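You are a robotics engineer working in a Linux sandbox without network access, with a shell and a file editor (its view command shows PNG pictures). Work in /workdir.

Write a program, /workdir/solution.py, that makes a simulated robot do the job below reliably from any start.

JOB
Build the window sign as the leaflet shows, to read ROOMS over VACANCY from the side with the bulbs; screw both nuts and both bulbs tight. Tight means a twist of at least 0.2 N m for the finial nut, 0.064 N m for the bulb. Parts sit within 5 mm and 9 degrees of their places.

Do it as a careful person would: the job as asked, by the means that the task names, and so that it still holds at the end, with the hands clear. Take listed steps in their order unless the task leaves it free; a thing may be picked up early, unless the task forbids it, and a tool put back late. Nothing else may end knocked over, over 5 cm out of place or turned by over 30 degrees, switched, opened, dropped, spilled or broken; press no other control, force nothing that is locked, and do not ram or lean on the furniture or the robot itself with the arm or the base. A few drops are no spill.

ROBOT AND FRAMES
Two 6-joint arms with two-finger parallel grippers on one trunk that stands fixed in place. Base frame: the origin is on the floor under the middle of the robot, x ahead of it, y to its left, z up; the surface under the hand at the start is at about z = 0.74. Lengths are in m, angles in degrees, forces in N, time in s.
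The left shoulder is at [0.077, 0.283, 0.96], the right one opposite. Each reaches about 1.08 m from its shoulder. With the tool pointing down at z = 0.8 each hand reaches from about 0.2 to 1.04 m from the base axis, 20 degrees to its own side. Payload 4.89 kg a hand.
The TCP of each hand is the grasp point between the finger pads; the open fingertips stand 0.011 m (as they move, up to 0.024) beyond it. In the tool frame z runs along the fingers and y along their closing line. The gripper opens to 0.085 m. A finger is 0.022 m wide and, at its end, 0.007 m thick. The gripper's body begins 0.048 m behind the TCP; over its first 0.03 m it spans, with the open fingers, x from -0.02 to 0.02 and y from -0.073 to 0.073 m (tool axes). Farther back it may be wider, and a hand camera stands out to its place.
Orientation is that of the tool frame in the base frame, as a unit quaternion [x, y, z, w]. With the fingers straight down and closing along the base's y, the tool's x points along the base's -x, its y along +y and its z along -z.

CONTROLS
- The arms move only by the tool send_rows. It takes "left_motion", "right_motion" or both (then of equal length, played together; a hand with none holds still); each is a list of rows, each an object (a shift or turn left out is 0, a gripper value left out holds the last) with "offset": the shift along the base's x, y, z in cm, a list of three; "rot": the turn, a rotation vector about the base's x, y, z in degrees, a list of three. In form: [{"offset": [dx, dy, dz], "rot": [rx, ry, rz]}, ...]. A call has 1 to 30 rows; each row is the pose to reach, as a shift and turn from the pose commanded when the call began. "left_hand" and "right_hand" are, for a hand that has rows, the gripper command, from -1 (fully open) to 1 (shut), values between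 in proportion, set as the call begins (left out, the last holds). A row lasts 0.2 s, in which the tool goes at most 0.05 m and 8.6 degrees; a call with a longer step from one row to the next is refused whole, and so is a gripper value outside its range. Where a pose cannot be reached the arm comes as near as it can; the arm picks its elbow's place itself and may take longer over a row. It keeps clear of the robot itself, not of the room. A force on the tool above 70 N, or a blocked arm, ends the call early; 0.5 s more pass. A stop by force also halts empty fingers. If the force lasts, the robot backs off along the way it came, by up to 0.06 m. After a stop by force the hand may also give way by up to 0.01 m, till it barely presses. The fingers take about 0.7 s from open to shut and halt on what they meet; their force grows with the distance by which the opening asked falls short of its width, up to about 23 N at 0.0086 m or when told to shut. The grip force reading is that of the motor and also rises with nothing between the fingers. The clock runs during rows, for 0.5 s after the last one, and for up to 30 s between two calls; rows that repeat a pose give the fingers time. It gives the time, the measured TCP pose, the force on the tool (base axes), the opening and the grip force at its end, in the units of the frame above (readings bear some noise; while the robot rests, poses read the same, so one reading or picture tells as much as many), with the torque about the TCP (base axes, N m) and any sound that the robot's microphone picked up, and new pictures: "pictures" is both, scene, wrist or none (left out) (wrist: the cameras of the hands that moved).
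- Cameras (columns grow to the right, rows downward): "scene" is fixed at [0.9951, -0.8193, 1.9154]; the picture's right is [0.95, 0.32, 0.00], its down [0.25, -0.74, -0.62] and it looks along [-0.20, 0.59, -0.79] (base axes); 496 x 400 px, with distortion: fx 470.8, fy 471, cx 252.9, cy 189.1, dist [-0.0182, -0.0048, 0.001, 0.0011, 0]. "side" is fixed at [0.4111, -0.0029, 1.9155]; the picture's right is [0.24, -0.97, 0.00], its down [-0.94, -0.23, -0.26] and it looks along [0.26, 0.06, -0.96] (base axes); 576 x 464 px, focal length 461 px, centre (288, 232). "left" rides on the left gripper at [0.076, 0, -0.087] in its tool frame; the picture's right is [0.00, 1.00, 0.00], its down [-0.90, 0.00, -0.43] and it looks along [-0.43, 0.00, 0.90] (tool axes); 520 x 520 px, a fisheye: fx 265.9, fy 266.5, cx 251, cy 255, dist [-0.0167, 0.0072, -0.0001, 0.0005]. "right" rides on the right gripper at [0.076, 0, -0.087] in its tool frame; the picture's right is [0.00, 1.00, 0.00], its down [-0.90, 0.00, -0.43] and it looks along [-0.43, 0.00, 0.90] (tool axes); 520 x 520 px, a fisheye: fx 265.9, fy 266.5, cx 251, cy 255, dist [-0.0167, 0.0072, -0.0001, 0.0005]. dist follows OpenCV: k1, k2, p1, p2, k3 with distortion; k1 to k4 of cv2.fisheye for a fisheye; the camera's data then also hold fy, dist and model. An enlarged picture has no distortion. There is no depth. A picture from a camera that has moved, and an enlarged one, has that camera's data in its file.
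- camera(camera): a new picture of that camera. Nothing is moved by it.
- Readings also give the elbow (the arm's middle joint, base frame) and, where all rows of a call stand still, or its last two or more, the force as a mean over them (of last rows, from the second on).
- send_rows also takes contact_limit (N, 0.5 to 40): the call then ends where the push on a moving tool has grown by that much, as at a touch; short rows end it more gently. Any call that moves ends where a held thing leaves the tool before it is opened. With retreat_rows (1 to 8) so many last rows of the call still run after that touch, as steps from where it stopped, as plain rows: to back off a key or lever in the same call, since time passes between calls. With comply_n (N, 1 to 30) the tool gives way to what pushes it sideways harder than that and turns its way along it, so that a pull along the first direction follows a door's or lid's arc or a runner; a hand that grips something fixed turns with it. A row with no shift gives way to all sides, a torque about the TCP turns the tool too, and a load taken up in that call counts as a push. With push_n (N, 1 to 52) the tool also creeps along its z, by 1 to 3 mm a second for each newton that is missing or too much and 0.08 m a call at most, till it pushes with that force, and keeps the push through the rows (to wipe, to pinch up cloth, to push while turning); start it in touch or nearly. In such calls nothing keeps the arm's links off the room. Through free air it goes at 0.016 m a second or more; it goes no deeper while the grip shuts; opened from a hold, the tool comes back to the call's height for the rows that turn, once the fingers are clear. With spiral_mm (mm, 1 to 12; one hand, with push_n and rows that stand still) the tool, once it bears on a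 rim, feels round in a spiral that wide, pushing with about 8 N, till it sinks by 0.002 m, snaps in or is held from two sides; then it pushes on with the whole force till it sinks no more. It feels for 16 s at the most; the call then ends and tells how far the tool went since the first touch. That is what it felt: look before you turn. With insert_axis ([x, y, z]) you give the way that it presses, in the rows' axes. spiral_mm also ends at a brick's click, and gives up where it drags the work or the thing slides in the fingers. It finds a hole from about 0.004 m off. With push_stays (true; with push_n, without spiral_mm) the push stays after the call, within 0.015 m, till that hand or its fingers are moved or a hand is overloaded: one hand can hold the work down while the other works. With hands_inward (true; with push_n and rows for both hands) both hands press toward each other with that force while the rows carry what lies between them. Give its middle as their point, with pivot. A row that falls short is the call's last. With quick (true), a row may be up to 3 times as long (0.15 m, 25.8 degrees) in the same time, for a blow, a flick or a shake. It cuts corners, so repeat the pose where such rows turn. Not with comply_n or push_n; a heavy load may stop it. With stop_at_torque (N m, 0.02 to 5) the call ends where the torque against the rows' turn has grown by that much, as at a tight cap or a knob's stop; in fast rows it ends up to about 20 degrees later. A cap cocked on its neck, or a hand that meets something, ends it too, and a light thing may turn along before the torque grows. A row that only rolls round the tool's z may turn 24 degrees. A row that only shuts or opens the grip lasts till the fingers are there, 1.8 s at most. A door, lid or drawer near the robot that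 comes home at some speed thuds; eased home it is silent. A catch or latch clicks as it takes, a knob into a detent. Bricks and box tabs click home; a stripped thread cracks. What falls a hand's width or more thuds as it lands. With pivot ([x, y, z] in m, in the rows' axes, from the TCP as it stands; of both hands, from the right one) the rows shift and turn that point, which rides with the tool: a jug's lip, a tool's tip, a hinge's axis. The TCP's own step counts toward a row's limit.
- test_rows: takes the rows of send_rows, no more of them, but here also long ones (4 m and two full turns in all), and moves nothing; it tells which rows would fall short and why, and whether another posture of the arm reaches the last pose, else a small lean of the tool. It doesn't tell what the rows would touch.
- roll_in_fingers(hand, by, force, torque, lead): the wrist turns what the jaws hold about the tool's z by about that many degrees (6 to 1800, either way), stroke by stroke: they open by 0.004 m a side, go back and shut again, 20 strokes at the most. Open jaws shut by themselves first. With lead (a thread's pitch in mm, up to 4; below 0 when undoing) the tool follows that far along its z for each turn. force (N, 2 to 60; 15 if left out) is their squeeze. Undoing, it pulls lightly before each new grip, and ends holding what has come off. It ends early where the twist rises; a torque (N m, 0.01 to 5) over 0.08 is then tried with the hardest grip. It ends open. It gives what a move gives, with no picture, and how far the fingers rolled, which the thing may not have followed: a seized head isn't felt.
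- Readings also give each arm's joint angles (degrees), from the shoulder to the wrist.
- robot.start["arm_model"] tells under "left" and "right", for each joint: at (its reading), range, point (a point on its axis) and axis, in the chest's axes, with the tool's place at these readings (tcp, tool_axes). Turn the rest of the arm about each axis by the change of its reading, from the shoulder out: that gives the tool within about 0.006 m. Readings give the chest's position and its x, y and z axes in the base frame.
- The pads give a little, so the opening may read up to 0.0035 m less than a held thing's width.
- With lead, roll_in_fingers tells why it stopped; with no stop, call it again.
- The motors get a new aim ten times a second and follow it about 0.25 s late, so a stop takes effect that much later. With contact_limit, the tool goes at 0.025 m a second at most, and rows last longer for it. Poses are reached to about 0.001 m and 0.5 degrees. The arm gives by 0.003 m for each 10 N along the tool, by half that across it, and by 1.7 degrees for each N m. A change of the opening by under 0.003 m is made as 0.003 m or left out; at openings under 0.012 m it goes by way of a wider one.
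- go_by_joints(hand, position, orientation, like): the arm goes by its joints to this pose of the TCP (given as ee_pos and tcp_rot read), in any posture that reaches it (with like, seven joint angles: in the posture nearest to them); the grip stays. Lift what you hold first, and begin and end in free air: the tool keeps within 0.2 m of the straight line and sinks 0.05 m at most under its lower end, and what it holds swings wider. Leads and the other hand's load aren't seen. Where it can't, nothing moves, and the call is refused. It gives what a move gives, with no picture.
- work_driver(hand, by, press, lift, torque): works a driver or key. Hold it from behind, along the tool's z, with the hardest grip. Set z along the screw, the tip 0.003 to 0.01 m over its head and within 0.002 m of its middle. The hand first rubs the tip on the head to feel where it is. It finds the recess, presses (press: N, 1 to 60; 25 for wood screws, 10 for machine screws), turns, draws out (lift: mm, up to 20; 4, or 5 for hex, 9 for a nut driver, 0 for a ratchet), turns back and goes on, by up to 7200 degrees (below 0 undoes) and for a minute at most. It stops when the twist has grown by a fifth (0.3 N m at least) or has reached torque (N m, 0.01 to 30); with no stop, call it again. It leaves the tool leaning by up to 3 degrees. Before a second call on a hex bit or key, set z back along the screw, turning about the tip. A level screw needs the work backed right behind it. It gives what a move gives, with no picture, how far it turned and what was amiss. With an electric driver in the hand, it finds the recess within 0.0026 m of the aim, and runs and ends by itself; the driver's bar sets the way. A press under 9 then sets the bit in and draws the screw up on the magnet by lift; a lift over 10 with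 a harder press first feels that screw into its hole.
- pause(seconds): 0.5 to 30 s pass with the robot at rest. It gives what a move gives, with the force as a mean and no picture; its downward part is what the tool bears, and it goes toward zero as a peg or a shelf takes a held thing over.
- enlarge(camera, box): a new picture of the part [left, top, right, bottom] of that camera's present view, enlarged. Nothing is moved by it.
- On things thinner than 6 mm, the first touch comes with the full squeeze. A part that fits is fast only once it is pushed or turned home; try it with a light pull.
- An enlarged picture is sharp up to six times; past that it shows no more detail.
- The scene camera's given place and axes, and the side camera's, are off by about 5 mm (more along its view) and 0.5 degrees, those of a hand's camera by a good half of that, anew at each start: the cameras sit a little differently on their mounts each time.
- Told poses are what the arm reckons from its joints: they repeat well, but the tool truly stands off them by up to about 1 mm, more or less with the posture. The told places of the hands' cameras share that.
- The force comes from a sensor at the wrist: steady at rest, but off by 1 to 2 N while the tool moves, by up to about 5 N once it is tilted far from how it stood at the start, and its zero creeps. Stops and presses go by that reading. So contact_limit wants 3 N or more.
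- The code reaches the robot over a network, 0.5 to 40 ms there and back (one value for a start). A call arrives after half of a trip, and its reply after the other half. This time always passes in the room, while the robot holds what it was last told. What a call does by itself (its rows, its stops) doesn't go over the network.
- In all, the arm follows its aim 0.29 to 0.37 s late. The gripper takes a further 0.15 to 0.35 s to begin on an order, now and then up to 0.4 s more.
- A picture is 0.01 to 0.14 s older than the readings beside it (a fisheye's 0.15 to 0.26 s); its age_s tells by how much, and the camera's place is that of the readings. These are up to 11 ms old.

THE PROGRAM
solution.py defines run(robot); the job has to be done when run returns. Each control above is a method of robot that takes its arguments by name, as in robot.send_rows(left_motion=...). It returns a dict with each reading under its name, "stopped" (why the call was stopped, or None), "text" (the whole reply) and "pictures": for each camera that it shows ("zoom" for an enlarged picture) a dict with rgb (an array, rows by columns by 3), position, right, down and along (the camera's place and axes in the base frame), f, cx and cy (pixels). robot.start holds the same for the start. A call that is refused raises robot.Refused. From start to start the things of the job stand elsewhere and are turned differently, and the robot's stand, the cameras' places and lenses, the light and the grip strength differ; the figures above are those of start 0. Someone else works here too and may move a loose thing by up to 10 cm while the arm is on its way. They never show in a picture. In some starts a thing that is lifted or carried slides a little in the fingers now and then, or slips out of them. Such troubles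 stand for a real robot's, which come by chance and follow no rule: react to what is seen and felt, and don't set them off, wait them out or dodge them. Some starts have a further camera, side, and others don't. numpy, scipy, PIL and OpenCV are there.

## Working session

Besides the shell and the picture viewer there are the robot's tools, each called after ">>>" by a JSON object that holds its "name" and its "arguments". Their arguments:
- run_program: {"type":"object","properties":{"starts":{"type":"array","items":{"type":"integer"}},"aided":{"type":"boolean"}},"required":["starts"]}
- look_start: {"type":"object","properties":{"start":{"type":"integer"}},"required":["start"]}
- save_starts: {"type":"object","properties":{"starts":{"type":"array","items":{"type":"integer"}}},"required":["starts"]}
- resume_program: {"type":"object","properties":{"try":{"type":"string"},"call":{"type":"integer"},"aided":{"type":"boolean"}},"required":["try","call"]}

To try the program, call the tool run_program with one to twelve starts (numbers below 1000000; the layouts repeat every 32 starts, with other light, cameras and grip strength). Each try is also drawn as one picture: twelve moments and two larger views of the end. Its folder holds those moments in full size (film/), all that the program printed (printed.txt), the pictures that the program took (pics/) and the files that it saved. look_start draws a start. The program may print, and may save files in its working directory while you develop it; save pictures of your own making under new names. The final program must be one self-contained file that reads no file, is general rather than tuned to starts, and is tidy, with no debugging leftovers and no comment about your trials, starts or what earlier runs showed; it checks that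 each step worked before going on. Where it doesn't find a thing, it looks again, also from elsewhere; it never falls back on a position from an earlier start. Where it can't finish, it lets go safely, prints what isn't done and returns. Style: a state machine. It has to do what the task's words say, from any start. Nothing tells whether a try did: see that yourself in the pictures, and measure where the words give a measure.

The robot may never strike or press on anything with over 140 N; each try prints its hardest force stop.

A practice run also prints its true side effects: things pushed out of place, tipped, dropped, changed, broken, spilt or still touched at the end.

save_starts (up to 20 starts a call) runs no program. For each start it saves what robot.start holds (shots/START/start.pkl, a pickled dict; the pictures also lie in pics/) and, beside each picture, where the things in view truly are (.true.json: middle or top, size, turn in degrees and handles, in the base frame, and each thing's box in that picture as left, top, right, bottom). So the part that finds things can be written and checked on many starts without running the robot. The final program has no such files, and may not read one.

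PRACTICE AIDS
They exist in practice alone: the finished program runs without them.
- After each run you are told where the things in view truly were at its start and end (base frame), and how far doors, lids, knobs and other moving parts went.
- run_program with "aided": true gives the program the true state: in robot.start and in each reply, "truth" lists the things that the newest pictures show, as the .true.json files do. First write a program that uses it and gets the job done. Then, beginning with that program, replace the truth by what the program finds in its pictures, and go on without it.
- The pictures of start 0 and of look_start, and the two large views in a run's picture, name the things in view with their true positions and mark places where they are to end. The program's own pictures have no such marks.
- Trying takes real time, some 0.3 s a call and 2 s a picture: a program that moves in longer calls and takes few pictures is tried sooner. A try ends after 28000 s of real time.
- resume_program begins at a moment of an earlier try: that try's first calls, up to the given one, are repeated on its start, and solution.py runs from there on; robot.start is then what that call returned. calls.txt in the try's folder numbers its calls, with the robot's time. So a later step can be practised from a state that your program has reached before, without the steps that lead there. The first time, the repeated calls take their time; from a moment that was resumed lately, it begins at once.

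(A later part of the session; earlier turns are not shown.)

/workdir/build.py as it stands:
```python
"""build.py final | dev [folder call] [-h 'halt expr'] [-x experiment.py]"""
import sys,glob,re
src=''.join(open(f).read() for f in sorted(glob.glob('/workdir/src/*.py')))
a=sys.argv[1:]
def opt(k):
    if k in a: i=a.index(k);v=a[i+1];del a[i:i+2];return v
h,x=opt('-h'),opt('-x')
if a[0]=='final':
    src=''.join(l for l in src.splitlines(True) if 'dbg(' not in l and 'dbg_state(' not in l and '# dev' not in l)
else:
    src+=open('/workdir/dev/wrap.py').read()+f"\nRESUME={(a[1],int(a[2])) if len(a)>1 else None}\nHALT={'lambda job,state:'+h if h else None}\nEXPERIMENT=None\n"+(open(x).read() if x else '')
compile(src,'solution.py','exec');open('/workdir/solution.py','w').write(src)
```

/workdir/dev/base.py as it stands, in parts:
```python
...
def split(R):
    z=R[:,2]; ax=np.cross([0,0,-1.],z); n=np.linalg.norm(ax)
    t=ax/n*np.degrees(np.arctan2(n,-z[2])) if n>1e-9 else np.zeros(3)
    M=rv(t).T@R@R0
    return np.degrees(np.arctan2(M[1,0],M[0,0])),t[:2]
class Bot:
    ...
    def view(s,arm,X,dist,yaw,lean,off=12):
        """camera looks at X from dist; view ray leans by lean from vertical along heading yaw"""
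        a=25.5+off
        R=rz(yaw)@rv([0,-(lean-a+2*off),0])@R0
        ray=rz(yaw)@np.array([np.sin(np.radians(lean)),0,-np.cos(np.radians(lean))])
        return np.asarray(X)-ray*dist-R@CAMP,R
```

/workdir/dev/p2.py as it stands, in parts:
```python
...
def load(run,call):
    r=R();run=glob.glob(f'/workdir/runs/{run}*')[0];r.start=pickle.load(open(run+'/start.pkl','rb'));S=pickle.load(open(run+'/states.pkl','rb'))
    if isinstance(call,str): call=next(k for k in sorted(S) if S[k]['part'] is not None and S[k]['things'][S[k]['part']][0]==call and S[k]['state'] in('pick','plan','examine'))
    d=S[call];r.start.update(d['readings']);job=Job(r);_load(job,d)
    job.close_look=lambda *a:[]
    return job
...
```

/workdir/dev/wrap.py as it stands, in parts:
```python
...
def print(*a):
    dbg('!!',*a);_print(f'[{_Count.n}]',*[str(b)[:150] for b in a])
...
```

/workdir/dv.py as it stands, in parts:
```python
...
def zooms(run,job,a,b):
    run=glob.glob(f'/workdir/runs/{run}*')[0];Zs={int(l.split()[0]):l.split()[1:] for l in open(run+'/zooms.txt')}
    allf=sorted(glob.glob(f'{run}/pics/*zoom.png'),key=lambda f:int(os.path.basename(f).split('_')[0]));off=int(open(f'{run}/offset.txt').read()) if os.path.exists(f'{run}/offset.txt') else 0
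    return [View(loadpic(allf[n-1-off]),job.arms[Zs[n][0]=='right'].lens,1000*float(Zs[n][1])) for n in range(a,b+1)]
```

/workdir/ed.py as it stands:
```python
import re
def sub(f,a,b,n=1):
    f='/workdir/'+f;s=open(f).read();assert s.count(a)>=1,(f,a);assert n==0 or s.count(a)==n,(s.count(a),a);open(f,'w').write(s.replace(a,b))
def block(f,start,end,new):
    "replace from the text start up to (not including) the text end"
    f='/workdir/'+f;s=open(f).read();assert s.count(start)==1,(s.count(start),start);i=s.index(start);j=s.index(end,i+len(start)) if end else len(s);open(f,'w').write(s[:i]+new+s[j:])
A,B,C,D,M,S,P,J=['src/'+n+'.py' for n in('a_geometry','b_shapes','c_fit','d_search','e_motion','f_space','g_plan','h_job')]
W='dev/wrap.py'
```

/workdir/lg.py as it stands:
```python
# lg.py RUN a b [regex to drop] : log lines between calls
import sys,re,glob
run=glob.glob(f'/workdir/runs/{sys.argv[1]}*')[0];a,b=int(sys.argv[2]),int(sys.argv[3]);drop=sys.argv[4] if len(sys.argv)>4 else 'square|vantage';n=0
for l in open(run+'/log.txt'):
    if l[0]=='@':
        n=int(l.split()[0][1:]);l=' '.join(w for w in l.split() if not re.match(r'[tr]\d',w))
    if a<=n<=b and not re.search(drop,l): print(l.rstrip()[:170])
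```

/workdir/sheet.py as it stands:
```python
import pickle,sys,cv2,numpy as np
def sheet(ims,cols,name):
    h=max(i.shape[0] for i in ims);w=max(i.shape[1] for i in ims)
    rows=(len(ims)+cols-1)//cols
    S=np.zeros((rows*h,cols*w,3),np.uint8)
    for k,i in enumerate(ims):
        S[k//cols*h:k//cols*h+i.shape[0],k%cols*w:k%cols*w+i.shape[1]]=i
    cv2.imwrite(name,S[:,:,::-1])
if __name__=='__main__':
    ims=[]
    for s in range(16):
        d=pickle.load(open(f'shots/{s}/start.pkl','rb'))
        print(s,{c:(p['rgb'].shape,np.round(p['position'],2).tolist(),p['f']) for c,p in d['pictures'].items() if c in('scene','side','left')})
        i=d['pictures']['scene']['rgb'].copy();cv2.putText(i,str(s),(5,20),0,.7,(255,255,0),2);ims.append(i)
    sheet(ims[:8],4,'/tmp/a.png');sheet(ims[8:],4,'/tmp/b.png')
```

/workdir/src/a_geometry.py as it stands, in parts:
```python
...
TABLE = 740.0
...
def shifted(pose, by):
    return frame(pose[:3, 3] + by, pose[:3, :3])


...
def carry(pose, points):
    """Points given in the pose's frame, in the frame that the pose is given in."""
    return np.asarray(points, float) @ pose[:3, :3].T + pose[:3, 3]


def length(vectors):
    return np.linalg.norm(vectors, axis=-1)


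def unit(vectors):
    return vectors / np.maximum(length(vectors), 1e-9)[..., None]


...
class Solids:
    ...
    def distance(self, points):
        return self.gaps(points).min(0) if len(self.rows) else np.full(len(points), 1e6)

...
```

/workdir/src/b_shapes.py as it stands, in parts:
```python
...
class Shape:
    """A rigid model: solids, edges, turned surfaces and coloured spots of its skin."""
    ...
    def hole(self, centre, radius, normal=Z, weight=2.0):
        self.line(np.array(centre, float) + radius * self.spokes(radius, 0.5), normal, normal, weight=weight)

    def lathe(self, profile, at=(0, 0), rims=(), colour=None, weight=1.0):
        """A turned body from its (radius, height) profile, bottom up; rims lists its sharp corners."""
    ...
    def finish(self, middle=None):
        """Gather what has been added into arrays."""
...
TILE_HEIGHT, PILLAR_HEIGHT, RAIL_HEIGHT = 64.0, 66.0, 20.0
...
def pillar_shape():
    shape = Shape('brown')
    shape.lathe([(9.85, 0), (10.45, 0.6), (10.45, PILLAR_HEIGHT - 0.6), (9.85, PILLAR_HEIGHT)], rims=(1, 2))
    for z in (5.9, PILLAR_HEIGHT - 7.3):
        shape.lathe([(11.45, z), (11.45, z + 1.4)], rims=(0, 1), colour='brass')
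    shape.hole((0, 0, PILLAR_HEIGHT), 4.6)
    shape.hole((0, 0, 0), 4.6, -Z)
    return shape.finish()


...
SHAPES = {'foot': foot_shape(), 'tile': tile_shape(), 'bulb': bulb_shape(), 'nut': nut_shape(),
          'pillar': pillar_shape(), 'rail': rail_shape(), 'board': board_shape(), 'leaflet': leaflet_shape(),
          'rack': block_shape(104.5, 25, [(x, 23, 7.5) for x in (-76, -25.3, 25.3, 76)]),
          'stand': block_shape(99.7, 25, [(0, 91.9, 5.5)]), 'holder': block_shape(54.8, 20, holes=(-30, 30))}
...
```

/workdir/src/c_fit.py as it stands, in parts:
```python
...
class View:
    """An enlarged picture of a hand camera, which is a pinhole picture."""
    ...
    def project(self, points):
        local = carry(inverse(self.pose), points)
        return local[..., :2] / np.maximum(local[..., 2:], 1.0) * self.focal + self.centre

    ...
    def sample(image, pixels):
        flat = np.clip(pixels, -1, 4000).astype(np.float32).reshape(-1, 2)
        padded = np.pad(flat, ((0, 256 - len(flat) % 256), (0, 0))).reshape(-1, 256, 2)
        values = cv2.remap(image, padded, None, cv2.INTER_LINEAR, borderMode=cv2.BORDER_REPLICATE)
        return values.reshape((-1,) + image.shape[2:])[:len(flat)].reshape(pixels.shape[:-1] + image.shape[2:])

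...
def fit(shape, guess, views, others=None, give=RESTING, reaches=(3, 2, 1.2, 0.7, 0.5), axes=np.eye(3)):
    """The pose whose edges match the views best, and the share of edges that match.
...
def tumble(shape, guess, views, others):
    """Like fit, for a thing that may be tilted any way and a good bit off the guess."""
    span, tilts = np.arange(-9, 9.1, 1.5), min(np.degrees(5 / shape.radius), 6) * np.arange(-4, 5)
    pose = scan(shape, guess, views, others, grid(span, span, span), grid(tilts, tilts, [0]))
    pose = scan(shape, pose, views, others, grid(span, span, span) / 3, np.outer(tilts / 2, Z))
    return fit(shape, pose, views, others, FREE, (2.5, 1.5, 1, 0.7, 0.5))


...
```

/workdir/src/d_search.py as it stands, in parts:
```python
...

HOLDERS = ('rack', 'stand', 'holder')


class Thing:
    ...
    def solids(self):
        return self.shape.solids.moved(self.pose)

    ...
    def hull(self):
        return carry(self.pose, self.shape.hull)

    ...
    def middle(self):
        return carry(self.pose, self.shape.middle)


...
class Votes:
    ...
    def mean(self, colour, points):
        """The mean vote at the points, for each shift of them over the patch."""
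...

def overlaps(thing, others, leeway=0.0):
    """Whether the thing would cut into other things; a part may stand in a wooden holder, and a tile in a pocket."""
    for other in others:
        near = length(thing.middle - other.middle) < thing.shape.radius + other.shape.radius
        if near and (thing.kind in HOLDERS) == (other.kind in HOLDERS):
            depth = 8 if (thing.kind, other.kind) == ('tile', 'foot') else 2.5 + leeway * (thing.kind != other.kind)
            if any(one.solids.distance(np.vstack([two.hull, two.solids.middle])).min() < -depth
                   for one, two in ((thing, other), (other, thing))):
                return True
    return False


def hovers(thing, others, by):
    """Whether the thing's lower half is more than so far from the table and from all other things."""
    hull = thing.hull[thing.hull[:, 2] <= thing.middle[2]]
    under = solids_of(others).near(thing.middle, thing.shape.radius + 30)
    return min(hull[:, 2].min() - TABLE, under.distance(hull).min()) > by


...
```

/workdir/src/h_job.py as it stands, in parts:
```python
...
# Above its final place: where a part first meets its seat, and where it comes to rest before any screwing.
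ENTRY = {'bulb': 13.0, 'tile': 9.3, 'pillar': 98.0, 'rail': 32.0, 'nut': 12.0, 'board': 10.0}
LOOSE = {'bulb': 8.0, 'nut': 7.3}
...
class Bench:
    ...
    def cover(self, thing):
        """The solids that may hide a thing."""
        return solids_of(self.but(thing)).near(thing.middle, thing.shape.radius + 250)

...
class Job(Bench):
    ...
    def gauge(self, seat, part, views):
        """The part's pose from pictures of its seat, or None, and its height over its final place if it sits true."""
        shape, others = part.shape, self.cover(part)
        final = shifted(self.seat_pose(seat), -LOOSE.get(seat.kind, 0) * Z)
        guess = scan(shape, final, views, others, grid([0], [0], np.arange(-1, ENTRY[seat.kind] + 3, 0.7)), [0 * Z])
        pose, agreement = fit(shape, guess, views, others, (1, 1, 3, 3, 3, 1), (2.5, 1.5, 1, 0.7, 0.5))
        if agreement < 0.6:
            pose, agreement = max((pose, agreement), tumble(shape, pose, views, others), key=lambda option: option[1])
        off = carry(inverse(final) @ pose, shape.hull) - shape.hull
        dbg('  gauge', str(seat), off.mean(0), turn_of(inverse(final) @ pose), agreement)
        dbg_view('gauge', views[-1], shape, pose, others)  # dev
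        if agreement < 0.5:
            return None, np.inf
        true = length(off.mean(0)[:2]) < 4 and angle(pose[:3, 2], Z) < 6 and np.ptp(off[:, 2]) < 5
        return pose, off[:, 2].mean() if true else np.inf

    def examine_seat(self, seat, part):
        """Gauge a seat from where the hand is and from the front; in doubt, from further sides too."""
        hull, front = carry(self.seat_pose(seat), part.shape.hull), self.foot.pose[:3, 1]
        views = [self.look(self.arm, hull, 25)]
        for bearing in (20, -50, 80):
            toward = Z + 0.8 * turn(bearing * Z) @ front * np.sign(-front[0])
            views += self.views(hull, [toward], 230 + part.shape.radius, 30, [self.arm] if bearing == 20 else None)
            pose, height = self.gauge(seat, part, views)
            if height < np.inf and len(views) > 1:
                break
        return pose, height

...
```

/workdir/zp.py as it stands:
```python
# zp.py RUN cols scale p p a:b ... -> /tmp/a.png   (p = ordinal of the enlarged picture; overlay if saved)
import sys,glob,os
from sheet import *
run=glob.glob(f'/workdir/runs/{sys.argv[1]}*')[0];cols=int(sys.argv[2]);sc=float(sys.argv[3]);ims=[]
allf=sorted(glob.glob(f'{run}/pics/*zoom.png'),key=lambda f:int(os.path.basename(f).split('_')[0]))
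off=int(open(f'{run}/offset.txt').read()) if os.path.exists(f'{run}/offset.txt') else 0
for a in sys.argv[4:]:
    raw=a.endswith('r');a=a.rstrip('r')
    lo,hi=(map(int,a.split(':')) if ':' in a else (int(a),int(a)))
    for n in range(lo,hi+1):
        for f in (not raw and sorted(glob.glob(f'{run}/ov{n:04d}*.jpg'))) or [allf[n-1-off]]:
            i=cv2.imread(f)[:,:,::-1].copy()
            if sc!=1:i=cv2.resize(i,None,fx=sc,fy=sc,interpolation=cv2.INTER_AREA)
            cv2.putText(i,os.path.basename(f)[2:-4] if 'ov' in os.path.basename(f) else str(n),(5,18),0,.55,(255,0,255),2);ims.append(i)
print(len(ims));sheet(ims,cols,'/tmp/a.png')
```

View /tmp/a.png

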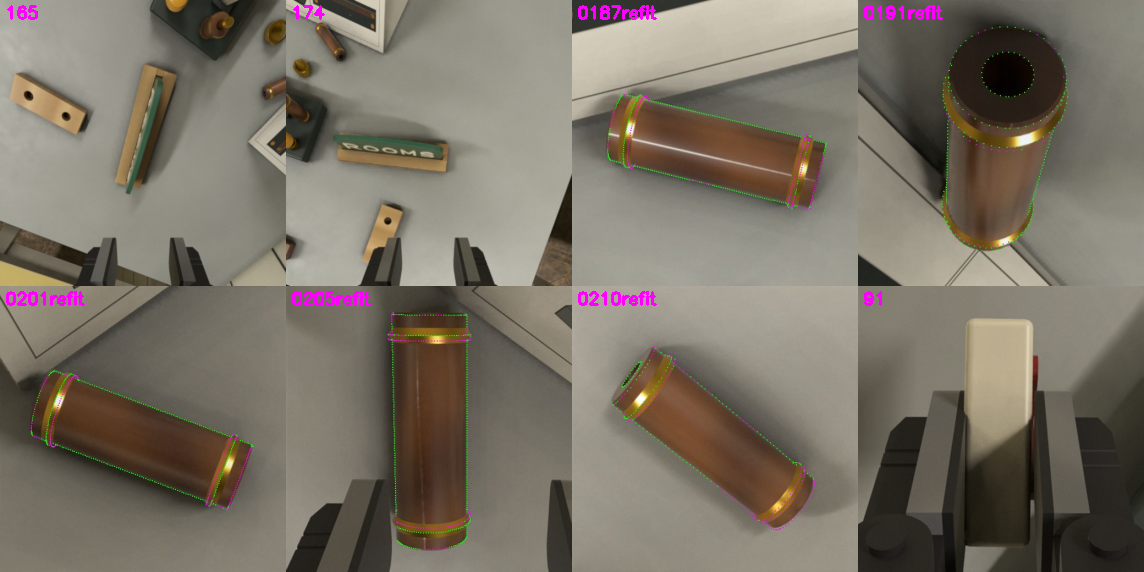

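```bash
cd /workdir/dev && cat > t_pil.py <<'E'
from p2 import *
run='031_start135';ims=[]
for call,n in ((651,205),(669,210),(636,201)):
    job=load(run,call);part=job.part;view=zooms(run,job,n,n)[0]
    g=shifted(part.pose,(750.45-part.middle[2])*Z)
    pose,a=fit(part.shape,g,[view],None,(3,3,0.05,.5,.5,3));print(a,carry(pose,part.shape.middle))
    side=unit(np.cross(pose[:3,2],view.eye-carry(pose,part.shape.middle)))
    zs,rs=np.arange(-4,70,1/14),np.arange(-14,14,1/14)
    P=pose[:3,3]+zs[None,:,None]*pose[:3,2]+rs[:,None,None]*side
    im=View.sample(view.rgb,view.project(P)).astype(np.uint8).copy()
    for z in range(0,67,2): im[:8+8*(z%10==0),int((z+4)*14)]=(255,0,255);im[-8:,int((z+4)*14)]=(255,0,255)
    for r in (-10.45,10.45): im[int((r+14)*14),::6]=(0,255,0)
    ims.append(im[:150] if n!=205 else im)
cv2.imwrite('/tmp/a.png',np.vstack(ims)[:,:,::-1])
E
python t_pil.py
```

```text
0.6496341094692414 [1007.64   72.6   750.45]
0.5549383286339704 [755.77 477.69 750.45]
0.6994196761838734 [1007.26   72.04  750.45]
```

View /tmp/a.png

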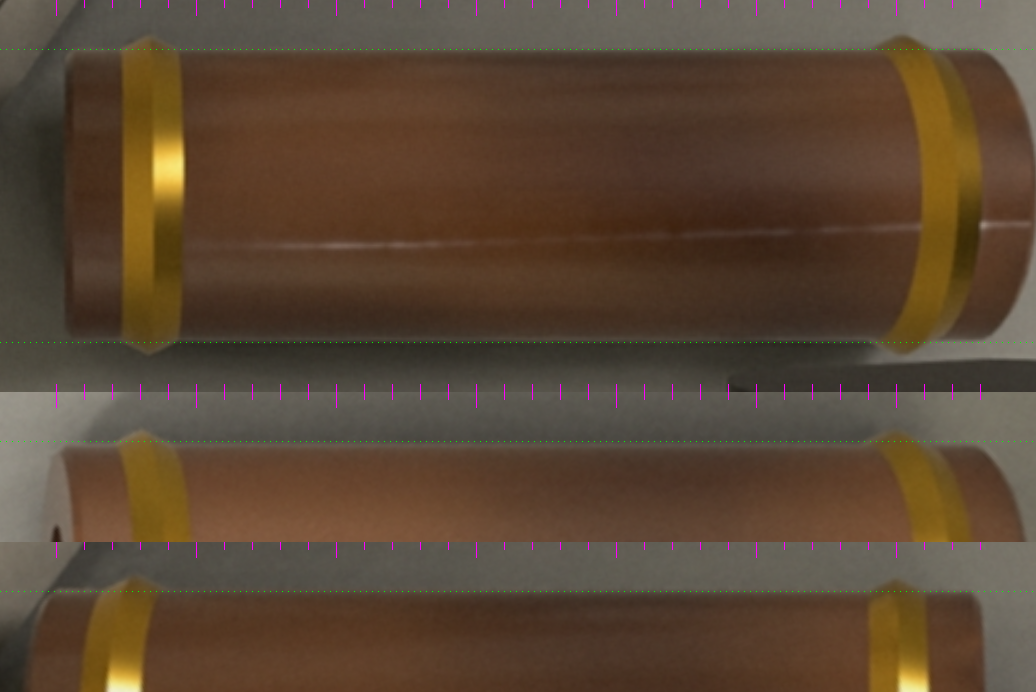

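```bash
cd /workdir/dev && cat > t_pil.py <<'E'
from p2 import *
import re
def new_shape():
    shape = Shape('brown')
    shape.lathe([(9.85, 0), (10.45, 0.6), (10.45, PILLAR_HEIGHT - 0.6), (9.85, PILLAR_HEIGHT)], rims=(1, 2))
    for z in (6, PILLAR_HEIGHT - 6):
        shape.lathe([(10.45, z - 2.2), (10.45, z - 2), (11.45, z), (10.45, z + 2), (10.45, z + 2.2)], rims=(1, 2, 3), colour='brass')
    shape.hole((0, 0, PILLAR_HEIGHT), 4.6)
    shape.hole((0, 0, 0), 4.6, -Z)
    return shape.finish()
N=new_shape();O=SHAPES['pillar'];rows={}
for run in sorted(glob.glob('/workdir/runs/031_*'))+sorted(glob.glob('/workdir/runs/030_*'))[:3]:
    name=os.path.basename(run);L=[l for l in open(run+'/log.txt').read().splitlines() if l[0]=='@']
    for l in L:
        w=l.split();call,p=int(w[0][1:]),int(w[1][1:])
        if w[4:6] in(['pick','pillar'],['approach','pillar']):
            job=load(name,call);part=job.part
            for n in ((p,p+1) if w[4]=='pick' else (p,)):
                view=zooms(name,job,n,n)[0];lying=abs(part.pose[2,2])<0.5
                give=(3,3,0.3,.05,.05,3) if w[4]=='pick' else (1,1,1,.5,.5,.5)
                r=[fit(s,part.pose,[view],job.cover(part),give) for s in (O,N)]
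                rows.setdefault((w[4],n-p,lying),[]).append([r[0][1],r[1][1],length(carry(r[0][0],O.middle)-carry(r[1][0],O.middle))])
for k,v in rows.items(): v=np.array(v);print(k,len(v),'mean',v.mean(0),'min',v.min(0),'max',v.max(0))
E
python t_pil.py
```

```text
('pick', 0, np.False_) 24 mean [0.86 0.82 0.02] min [0.83 0.79 0.01] max [0.87 0.85 0.04]
('pick', 1, np.False_) 24 mean [0.89 0.83 0.06] min [0.86 0.63 0.  ] max [0.97 0.9  1.05]
('approach', 0, np.False_) 23 mean [0.85 0.85 0.11] min [0.78 0.65 0.01] max [0.95 0.9  1.1 ]
('pick', 0, np.True_) 3 mean [0.75 0.81 0.07] min [0.63 0.66 0.05] max [0.82 0.91 0.09]
('pick', 1, np.True_) 3 mean [0.72 0.76 0.17] min [0.54 0.52 0.05] max [0.9  0.91 0.36]
('approach', 0, np.True_) 2 mean [0.91 0.81 0.1 ] min [0.86 0.8  0.02] max [0.96 0.82 0.18]
```

```bash
cd /workdir/dev && cat > t_pil.py <<'E'
from p2 import *
import re
def new_shape(zc,h,r,w,rims,ch):
    shape = Shape('brown')
    shape.lathe([(10.45-ch, 0), (10.45, ch), (10.45, PILLAR_HEIGHT - ch), (10.45-ch, PILLAR_HEIGHT)], rims=(1, 2))
    for z in (zc, PILLAR_HEIGHT - zc):
        shape.lathe([(10.45, z - h-.2), (10.45, z - h), (r, z), (10.45, z + h), (10.45, z + h+.2)], rims=rims, colour='brass',weight=w)
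    shape.hole((0, 0, PILLAR_HEIGHT), 4.6)
    shape.hole((0, 0, 0), 4.6, -Z)
    return shape.finish()
O=SHAPES['pillar'];cases=[]
for run in sorted(glob.glob('/workdir/runs/031_*'))[2:7]+sorted(glob.glob('/workdir/runs/02[89]_*')):
    name=os.path.basename(run);L=[l for l in open(run+'/log.txt').read().splitlines() if l[0]=='@']
    for l in L:
        w=l.split();call,p=int(w[0][1:]),int(w[1][1:])
        if w[4:6]==['pick','pillar']:
            job=load(name,call);part=job.part;lying=abs(part.pose[2,2])<0.5
            if lying or name<'031_start135' and name>'031':
              for n in (p,p+1):
                view=zooms(name,job,n,n)[0];cases.append((lying,fit(O,part.pose,[view],job.cover(part),(3,3,1,.5,.5,3))[0],view,job.cover(part)))
ly=np.array([c[0] for c in cases]);print(len(ly),ly.sum())
def ev(s):
    a=np.array([fit(s,p,[v],o,(3,3,1,.5,.5,3),(1.5,1,.6))[1] for _,p,v,o in cases]);return np.array([a[~ly].mean(),a[~ly].min(),a[ly].mean(),a[ly].min()])
print('old',ev(O))
base=[6,2,11.45,1,(1,2,3),.6];print(base,ev(new_shape(*base)))
for i,vals in enumerate([(5.6,6.4),(1.7,2.3,2.6),(11.2,11.7),(0.5,),((1,3),(2,)),(0.3,0.9)]):
    for v in vals:
        b=list(base);b[i]=v;print(b,ev(new_shape(*b)))
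E
python t_pil.py
```

```text
24 10
old [0.88 0.85 0.79 0.63]
[6, 2, 11.45, 1, (1, 2, 3), 0.6] [0.84 0.77 0.84 0.68]
[5.6, 2, 11.45, 1, (1, 2, 3), 0.6] [0.83 0.76 0.81 0.65]
[6.4, 2, 11.45, 1, (1, 2, 3), 0.6] [0.83 0.77 0.82 0.7 ]
[6, 1.7, 11.45, 1, (1, 2, 3), 0.6] [0.81 0.78 0.83 0.68]
[6, 2.3, 11.45, 1, (1, 2, 3), 0.6] [0.85 0.77 0.83 0.66]
[6, 2.6, 11.45, 1, (1, 2, 3), 0.6] [0.85 0.76 0.83 0.67]
[6, 2, 11.2, 1, (1, 2, 3), 0.6] [0.82 0.72 0.82 0.7 ]
[6, 2, 11.7, 1, (1, 2, 3), 0.6] [0.82 0.66 0.83 0.66]
[6, 2, 11.45, 0.5, (1, 2, 3), 0.6] [0.85 0.75 0.84 0.68]
[6, 2, 11.45, 1, (1, 3), 0.6] [0.81 0.73 0.83 0.67]
[6, 2, 11.45, 1, (2,), 0.6] [0.9  0.78 0.86 0.67]
[6, 2, 11.45, 1, (1, 2, 3), 0.3] [0.83 0.78 0.83 0.69]
[6, 2, 11.45, 1, (1, 2, 3), 0.9] [0.84 0.77 0.85 0.71]
```

```bash
cd /workdir && python - <<'E'
from ed import *
sub(B,"""    for z in (5.9, PILLAR_HEIGHT - 7.3):
        shape.lathe([(11.45, z), (11.45, z + 1.4)], rims=(0, 1), colour='brass')
""","""    for z in (6, PILLAR_HEIGHT - 6):
        shape.lathe([(10.45, z - 2.1), (11.45, z), (10.45, z + 2.1)], rims=(1,), colour='brass')
""")
sub(D,"""HOLDERS = ('rack', 'stand', 'holder')
""","""# How deep one kind may reach into another, by the solids of their models.
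NESTING = {('foot', 'tile'): 8, ('rack', 'tile'): np.inf, ('board', 'stand'): np.inf, ('bulb', 'holder'): np.inf}
""")
block(D,"def overlaps(thing, others, leeway=0.0):","def hovers(",'''def overlaps(thing, others, leeway=0.0):
    """Whether the thing would cut into the table or into other things."""
    for other in others:
        if length(thing.middle - other.middle) < thing.shape.radius + other.shape.radius:
            depth = NESTING.get(tuple(sorted((thing.kind, other.kind))), 2.5 + leeway * (thing.kind != other.kind))
            if any(one.solids.distance(np.vstack([two.hull, two.solids.middle])).min() < -depth
                   for one, two in ((thing, other), (other, thing))):
                return True
    return thing.hull[:, 2].min() < TABLE - 5


''')
E
grep -n HOLDERS src/*.py; cd dev; sed -i '/^base=/,$d' t_pil.py; python t_pil.py; cd ..; python lg.py 031_start131 400 700 'square|vantage|regard|sight|peck|round' | grep -n -i -A12 "examine tile Y" | cut -c1-170 | head -30; python zp.py 031_start131 3 0.8 90r 91 
```

```text
24 10
old [0.9  0.81 0.86 0.67]
41:@480 p152 examine tile Y
42-  refit tile [801.18 -214.12 809.66] [-0.46 0.4 -0.19] [0 0 0.06] 0.64 T[-1.3 0.3 9.5] -95/0
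43-  found tile [801.82 -213.85 799.95] [-0 0 -94.58] 0.95 T[-0.2 0.1 -0.1] -95/0
44-  read Y [0 0 0] 0.91 0.09
45-@494 p157 plan tile Y
46-  plan right tile Y 3.21 pick (85.42,[0 0 -0]) place [800.96 -213.71 767.44] (85.28,[-0.01 0.01 0]) [0 0 36]
47-@494 p157 pick tile Y
48-  refit tile [801.82 -213.85 799.95] [-0.28 -0.35 -0.3] [0 -0 -0.1] 0.95 T[-0.5 -0.2 -0.4] -95/0
49-  shut 13.50 [-1.1 0.4 0.5] 24.90
50-@502 p159 deliver tile Y
51-@502 p159 approach tile Y
52-@506 p161 insert tile Y
53-  lowered 1.09 [0.12 -0.3] [-0.3 -0.04 -0.01] [0.3 -0.2 1] [-0.16 0.04 0.02]
2
```

View /tmp/a.png

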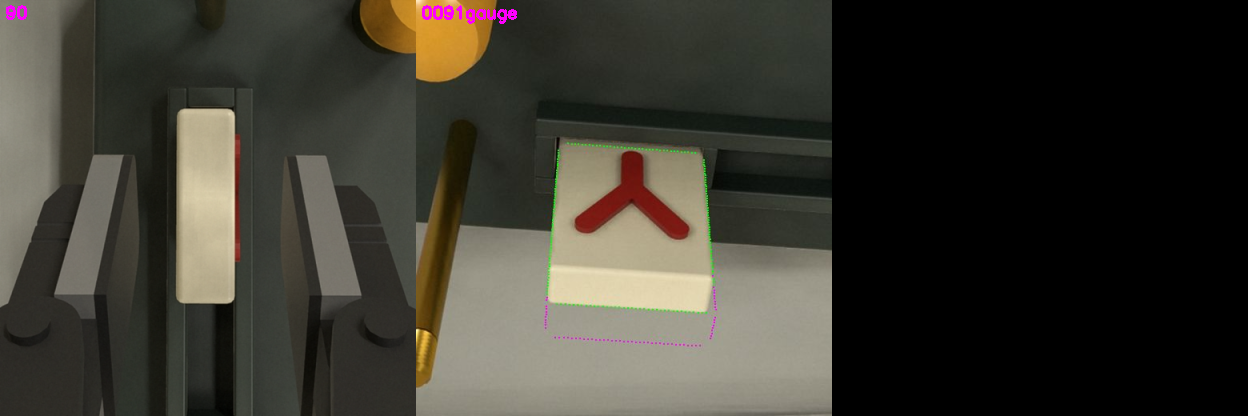

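```bash
cd /workdir && python - <<'E'
from ed import *
sub(J,"""        pose, agreement = fit(shape, guess, views, others, (1, 1, 3, 3, 3, 1), (2.5, 1.5, 1, 0.7, 0.5))
        if agreement < 0.6:
            pose, agreement = max((pose, agreement), tumble(shape, pose, views, others), key=lambda option: option[1])
""","""        fits = [fit(shape, one, views, others, (1, 1, 3, 3, 3, 1), (2.5, 1.5, 1, 0.7, 0.5)) for one in (guess, final)]
        if max(agreement for _, agreement in fits) < 0.6:
            fits.append(tumble(shape, fits[0][0], views, others))
        pose, agreement = max(fits, key=lambda option: option[1])
""")
sub(J,"""            if height < np.inf and len(views) > 1:
""","""            if height <= LOOSE.get(seat.kind, 0) + seat.play and len(views) > 1:
""")
E
cd dev; cat > t_g.py <<'E'
from p2 import *
import re,dv
out=[]
for run in sorted(glob.glob('/workdir/runs/031_*'))[:6]:
    name=os.path.basename(run);L=open(run+'/log.txt').read().splitlines();s=''
    for i,l in enumerate(L):
        w=l.split()
        if l[0]=='@' and w[4]=='inspect':
            call,p=int(w[0][1:]),int(w[1][1:]);job=load(name,call)
            old=float(L[i+1].split('[')[1].split(']')[0].split()[2])
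            pose,h=job.gauge(job.seat,job.part,zooms(name,job,p+1,p+2))
            s+=f' {job.part.kind[0]}{old:.1f}'+(f'>{h:.1f}' if abs(h-old)>0.5 else '')
    print(name,s)
E
python t_g.py
```

```text
031_start130  b8.4 b8.2 t-0.1 t0.4 t0.6 t0.9 t1.1 t0.6 t0.5 p1.0 p0.9 r0.1 n7.8 n8.3 b1.6
031_start131  b7.9 b7.8 t-1.3 t-1.8 t10.0>-1.9 t-1.5 t-1.5 t-1.6 t-1.4 t0.4 p-0.2 p-0.7 r0.0 n6.7 n7.8 b1.5
031_start132  b8.6 b9.2 t0.5 t0.9 t-0.3 t0.1 t-0.8 t-0.4 t0.1 p-0.0 p-0.3 r0.5 n8.5 n7.5 b2.1
031_start133  b6.5 b8.0 t-1.1 t-1.2 t-0.0 t-0.9 t-1.2 t-1.2 t-1.0 p0.7 p1.6>0.9 r0.2 n8.2 n8.3 b1.7
031_start134  b7.8 b8.5 t0.5 t1.0 t0.0 t-0.0 t-0.3 t-0.2 t0.2 p-0.2 p-0.5 r-1.3 n7.6 n6.6 b0.8
031_start135  b9.1 b8.3 t0.7 t0.5 t0.6 t-0.5 t-0.1 t-0.5 t-0.1 p1.1 p0.8 r2.4 n7.9 n0.7 n1.0 n8.5 n1.5 b3.0
```

```bash
cd /workdir && python build.py dev 031_start143 561 -h "_Count.n>1000" && cat dev/drop.py
```

```text
import random
_travel=Bench.travel;_rng=None;_todo=None;_n={}
def travel(self,arm,goal,width=None,within=5.0):
    global _rng,_todo
    if _rng is None:
        _rng=random.Random(int(abs(self.arms[0].robot.start['left_ee_pos'][0])*1e4)+SEED);_todo={k:set(_rng.sample(range(n),m)) for k,(n,m) in KINDS.items()};_n.update({k:-1 for k in KINDS})
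    k=arm.load and arm.load.kind
    if k in _todo and _STATE[0]=='approach' and not _STATE[1]:
        _STATE[1]=True;_n[k]+=1
        if _n[k] in _todo[k]:
            way=self.space().route(arm,goal);n=_rng.randrange(1,len(way)+1);way+=[goal]*3
            arm.follow(way[:n]);arm.follow(way[n:n+2],arm.span+8);arm.grip(0);dbg('  note DROP',k,arm.load.letter,carry(arm.pose@arm.grasp,arm.load.shape.middle))
            raise Setback('dropped (injected)')
    _travel(self,arm,goal,width,within)
Bench.travel=travel
_STATE=[None,False];_ds=dbg_state
def dbg_state(job,state):
    _STATE[:]=state.__name__,False;_ds(job,state)
def tighten(self):
    self.seat.done=True;return self.choose
Job.tighten=tighten
def check_sign(self): return None
Job.check_sign=check_sign
MOST_SETBACKS=30
SEED=2;KINDS={'tile':(8,2),'bulb':(2,1),'pillar':(2,1),'nut':(2,1),'rail':(1,1),'board':(1,1)}
```

>>> {"name": "resume_program", "arguments": {"try": "031_start143", "call": 561, "aided": true}}

```text
start 143: the program ran to its end; ended at 2069 s after 250 calls; force stops 0; side effects: none; picture: runs/033_start143/film.png
truly, at the start (base frame, m): sign foot middle [0.854, -0.007, 0.803], turned -89.0 degrees; letter v tile middle [0.643, 0.343, 0.772], turned 129.0 degrees; letter a tile middle [0.796, 0.261, 0.772], turned -53.0 degrees; letter c tile middle [0.686, 0.507, 0.772], turned -159.0 degrees; letter a tile middle [0.949, 0.198, 0.772], turned -135.0 degrees; letter n tile middle [0.763, 0.492, 0.772], turned 18.0 degrees; letter c tile middle [0.791, 0.374, 0.772], turned 34.0 degrees; letter y tile middle [0.741, 0.097, 0.772], turned -66.0 degrees; top rail middle [0.667, -0.041, 0.75], turned -86.0 degrees; rooms board middle [0.982, -0.343, 0.786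], turned -73.0 degrees; pillar middle [0.667, -0.338, 0.773], turned 122.0 degrees; pillar middle [0.733, -0.182, 0.773], turned 101.0 degrees; finial nut middle [0.832, -0.3, 0.754], turned -169.0 degrees; bulb middle [1.01, -0.203, 0.752], turned 78.0 degrees; finial nut middle [0.691, -0.46, 0.754], turned -14.0 degrees; bulb middle [0.837, -0.429, 0.752], turned -14.0 degrees
truly, at the end (base frame, m): sign foot middle [0.854, -0.007, 0.803], turned -89.0 degrees; letter v tile middle [0.87, 0.129, 0.8], turned -89.0 degrees; letter a tile middle [0.871, 0.083, 0.8], turned -88.0 degrees; letter c tile middle [0.872, 0.038, 0.8], turned -89.0 degrees; letter a tile middle [0.874, -0.006, 0.8], turned -88.0 degrees; letter n tile middle [0.874, -0.052, 0.8], turned -89.0 degrees; letter c tile middle [0.875, -0.097, 0.8], turned -88.0 degrees; letter y tile middle [0.877, -0.141, 0.8], turned -89.0 degrees; top rail middle [0.873, -0.006, 0.844], turned 91.0 degrees; rooms board middle [0.874, -0.007, 0.883], turned -89.0 degrees; pillar middle [0.878, -0.189, 0.801], turned -173.0 degrees; pillar middle [0.87, 0.175, 0.801], turned 82.0 degrees; finial nut middle [0.87, 0.175, 0.868], turned 120.0 degrees; bulb middle [0.826, -0.19, 0.794], turned -68.0 degrees; finial nut middle [0.878, -0.189, 0.868], turned 27.0 degrees; bulb middle [0.818, 0.174, 0.794], turned -127.0 degrees
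[811] done []
real 494 calls 811 pics 230
```

```bash
cd /workdir && grep -h "rolled\|gauge\|!!" runs/033_*/log.txt | cut -c1-150
```

```text
  rolled 2220.00 2286.93 0.32 8.00 the twist at the wrist rose to the torque asked for 39.60 [-0.98 0.07 0.21] (-11.48,[0.1 -0.13 0])
  gauge right nut [0.08 0.35 0.14] [-2.6 0.77 0] 0.71
  gauge left nut [-0.21 0.14 8.13] [0.37 0.2 0] 0.91
  rolled 2584.00 2340.74 0.29 54.00 the twist at the wrist rose to the torque asked for 40.30 [-0.05 -0.16 -0.24] (-27.41,[-0.17 -0.2 0])
  gauge left nut [0.05 -0.36 1.29] [0.12 -0.03 0] 0.95
  gauge board [0.88 0.74 2.4] [0.36 -0.13 -0.01] 0.81
  gauge left bulb [0.69 1.17 1.79] [-0.04 0.1 -0] 0.93
  gauge tile V [0.17 0.12 1.11] [0.25 -0.07 -0.03] 0.97
  gauge tile A [0.64 -0.03 1.12] [0.14 -0.15 0.04] 0.97
  gauge tile C [-0.03 0.16 0.4] [0.14 -0.36 -0.05] 0.91
  gauge tile A [-0.82 0.36 0] [-0.09 0.08 0.01] 0.61
  gauge left pillar [0.94 0.45 1.03] [0.85 -0.31 -0] 0.75
  gauge rail [-0.05 0.59 0.72] [0.75 -0.11 -0.03] 0.91
  gauge left nut [0.4 0.93 1.74] [1.11 0.85 -0] 0.88
  gauge board [0.76 0.75 2.78] [0.22 -0.29 -0.02] 0.95
  gauge right bulb [0.25 1.3 1.12] [-0.1 -0.1 0] 0.88
  gauge tile N [0.66 0.24 0.02] [0.02 -0.2 0.04] 0.91
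  gauge tile C [0.5 0.03 0.41] [0.06 -0.16 0.03] 0.97
  gauge tile Y [-0.43 0.26 -0.31] [0.26 -0.3 -0.08] 0.83
  gauge right pillar [0.07 -0.02 2.48] [-0.01 -0.5 0] 0.79
  gauge right nut [0.18 1.38 1.05] [1.19 -0.32 -0] 0.85
!! done ()
```

```bash
cd /workdir && sed -i "s/'board': 10.0}/'board': 9.0}/" src/h_job.py && sed -i 's/^SEED=2/SEED=3/' dev/drop.py && python build.py dev -h "_Count.n>1500" -x dev/drop.py
```

```text
(no output)
```

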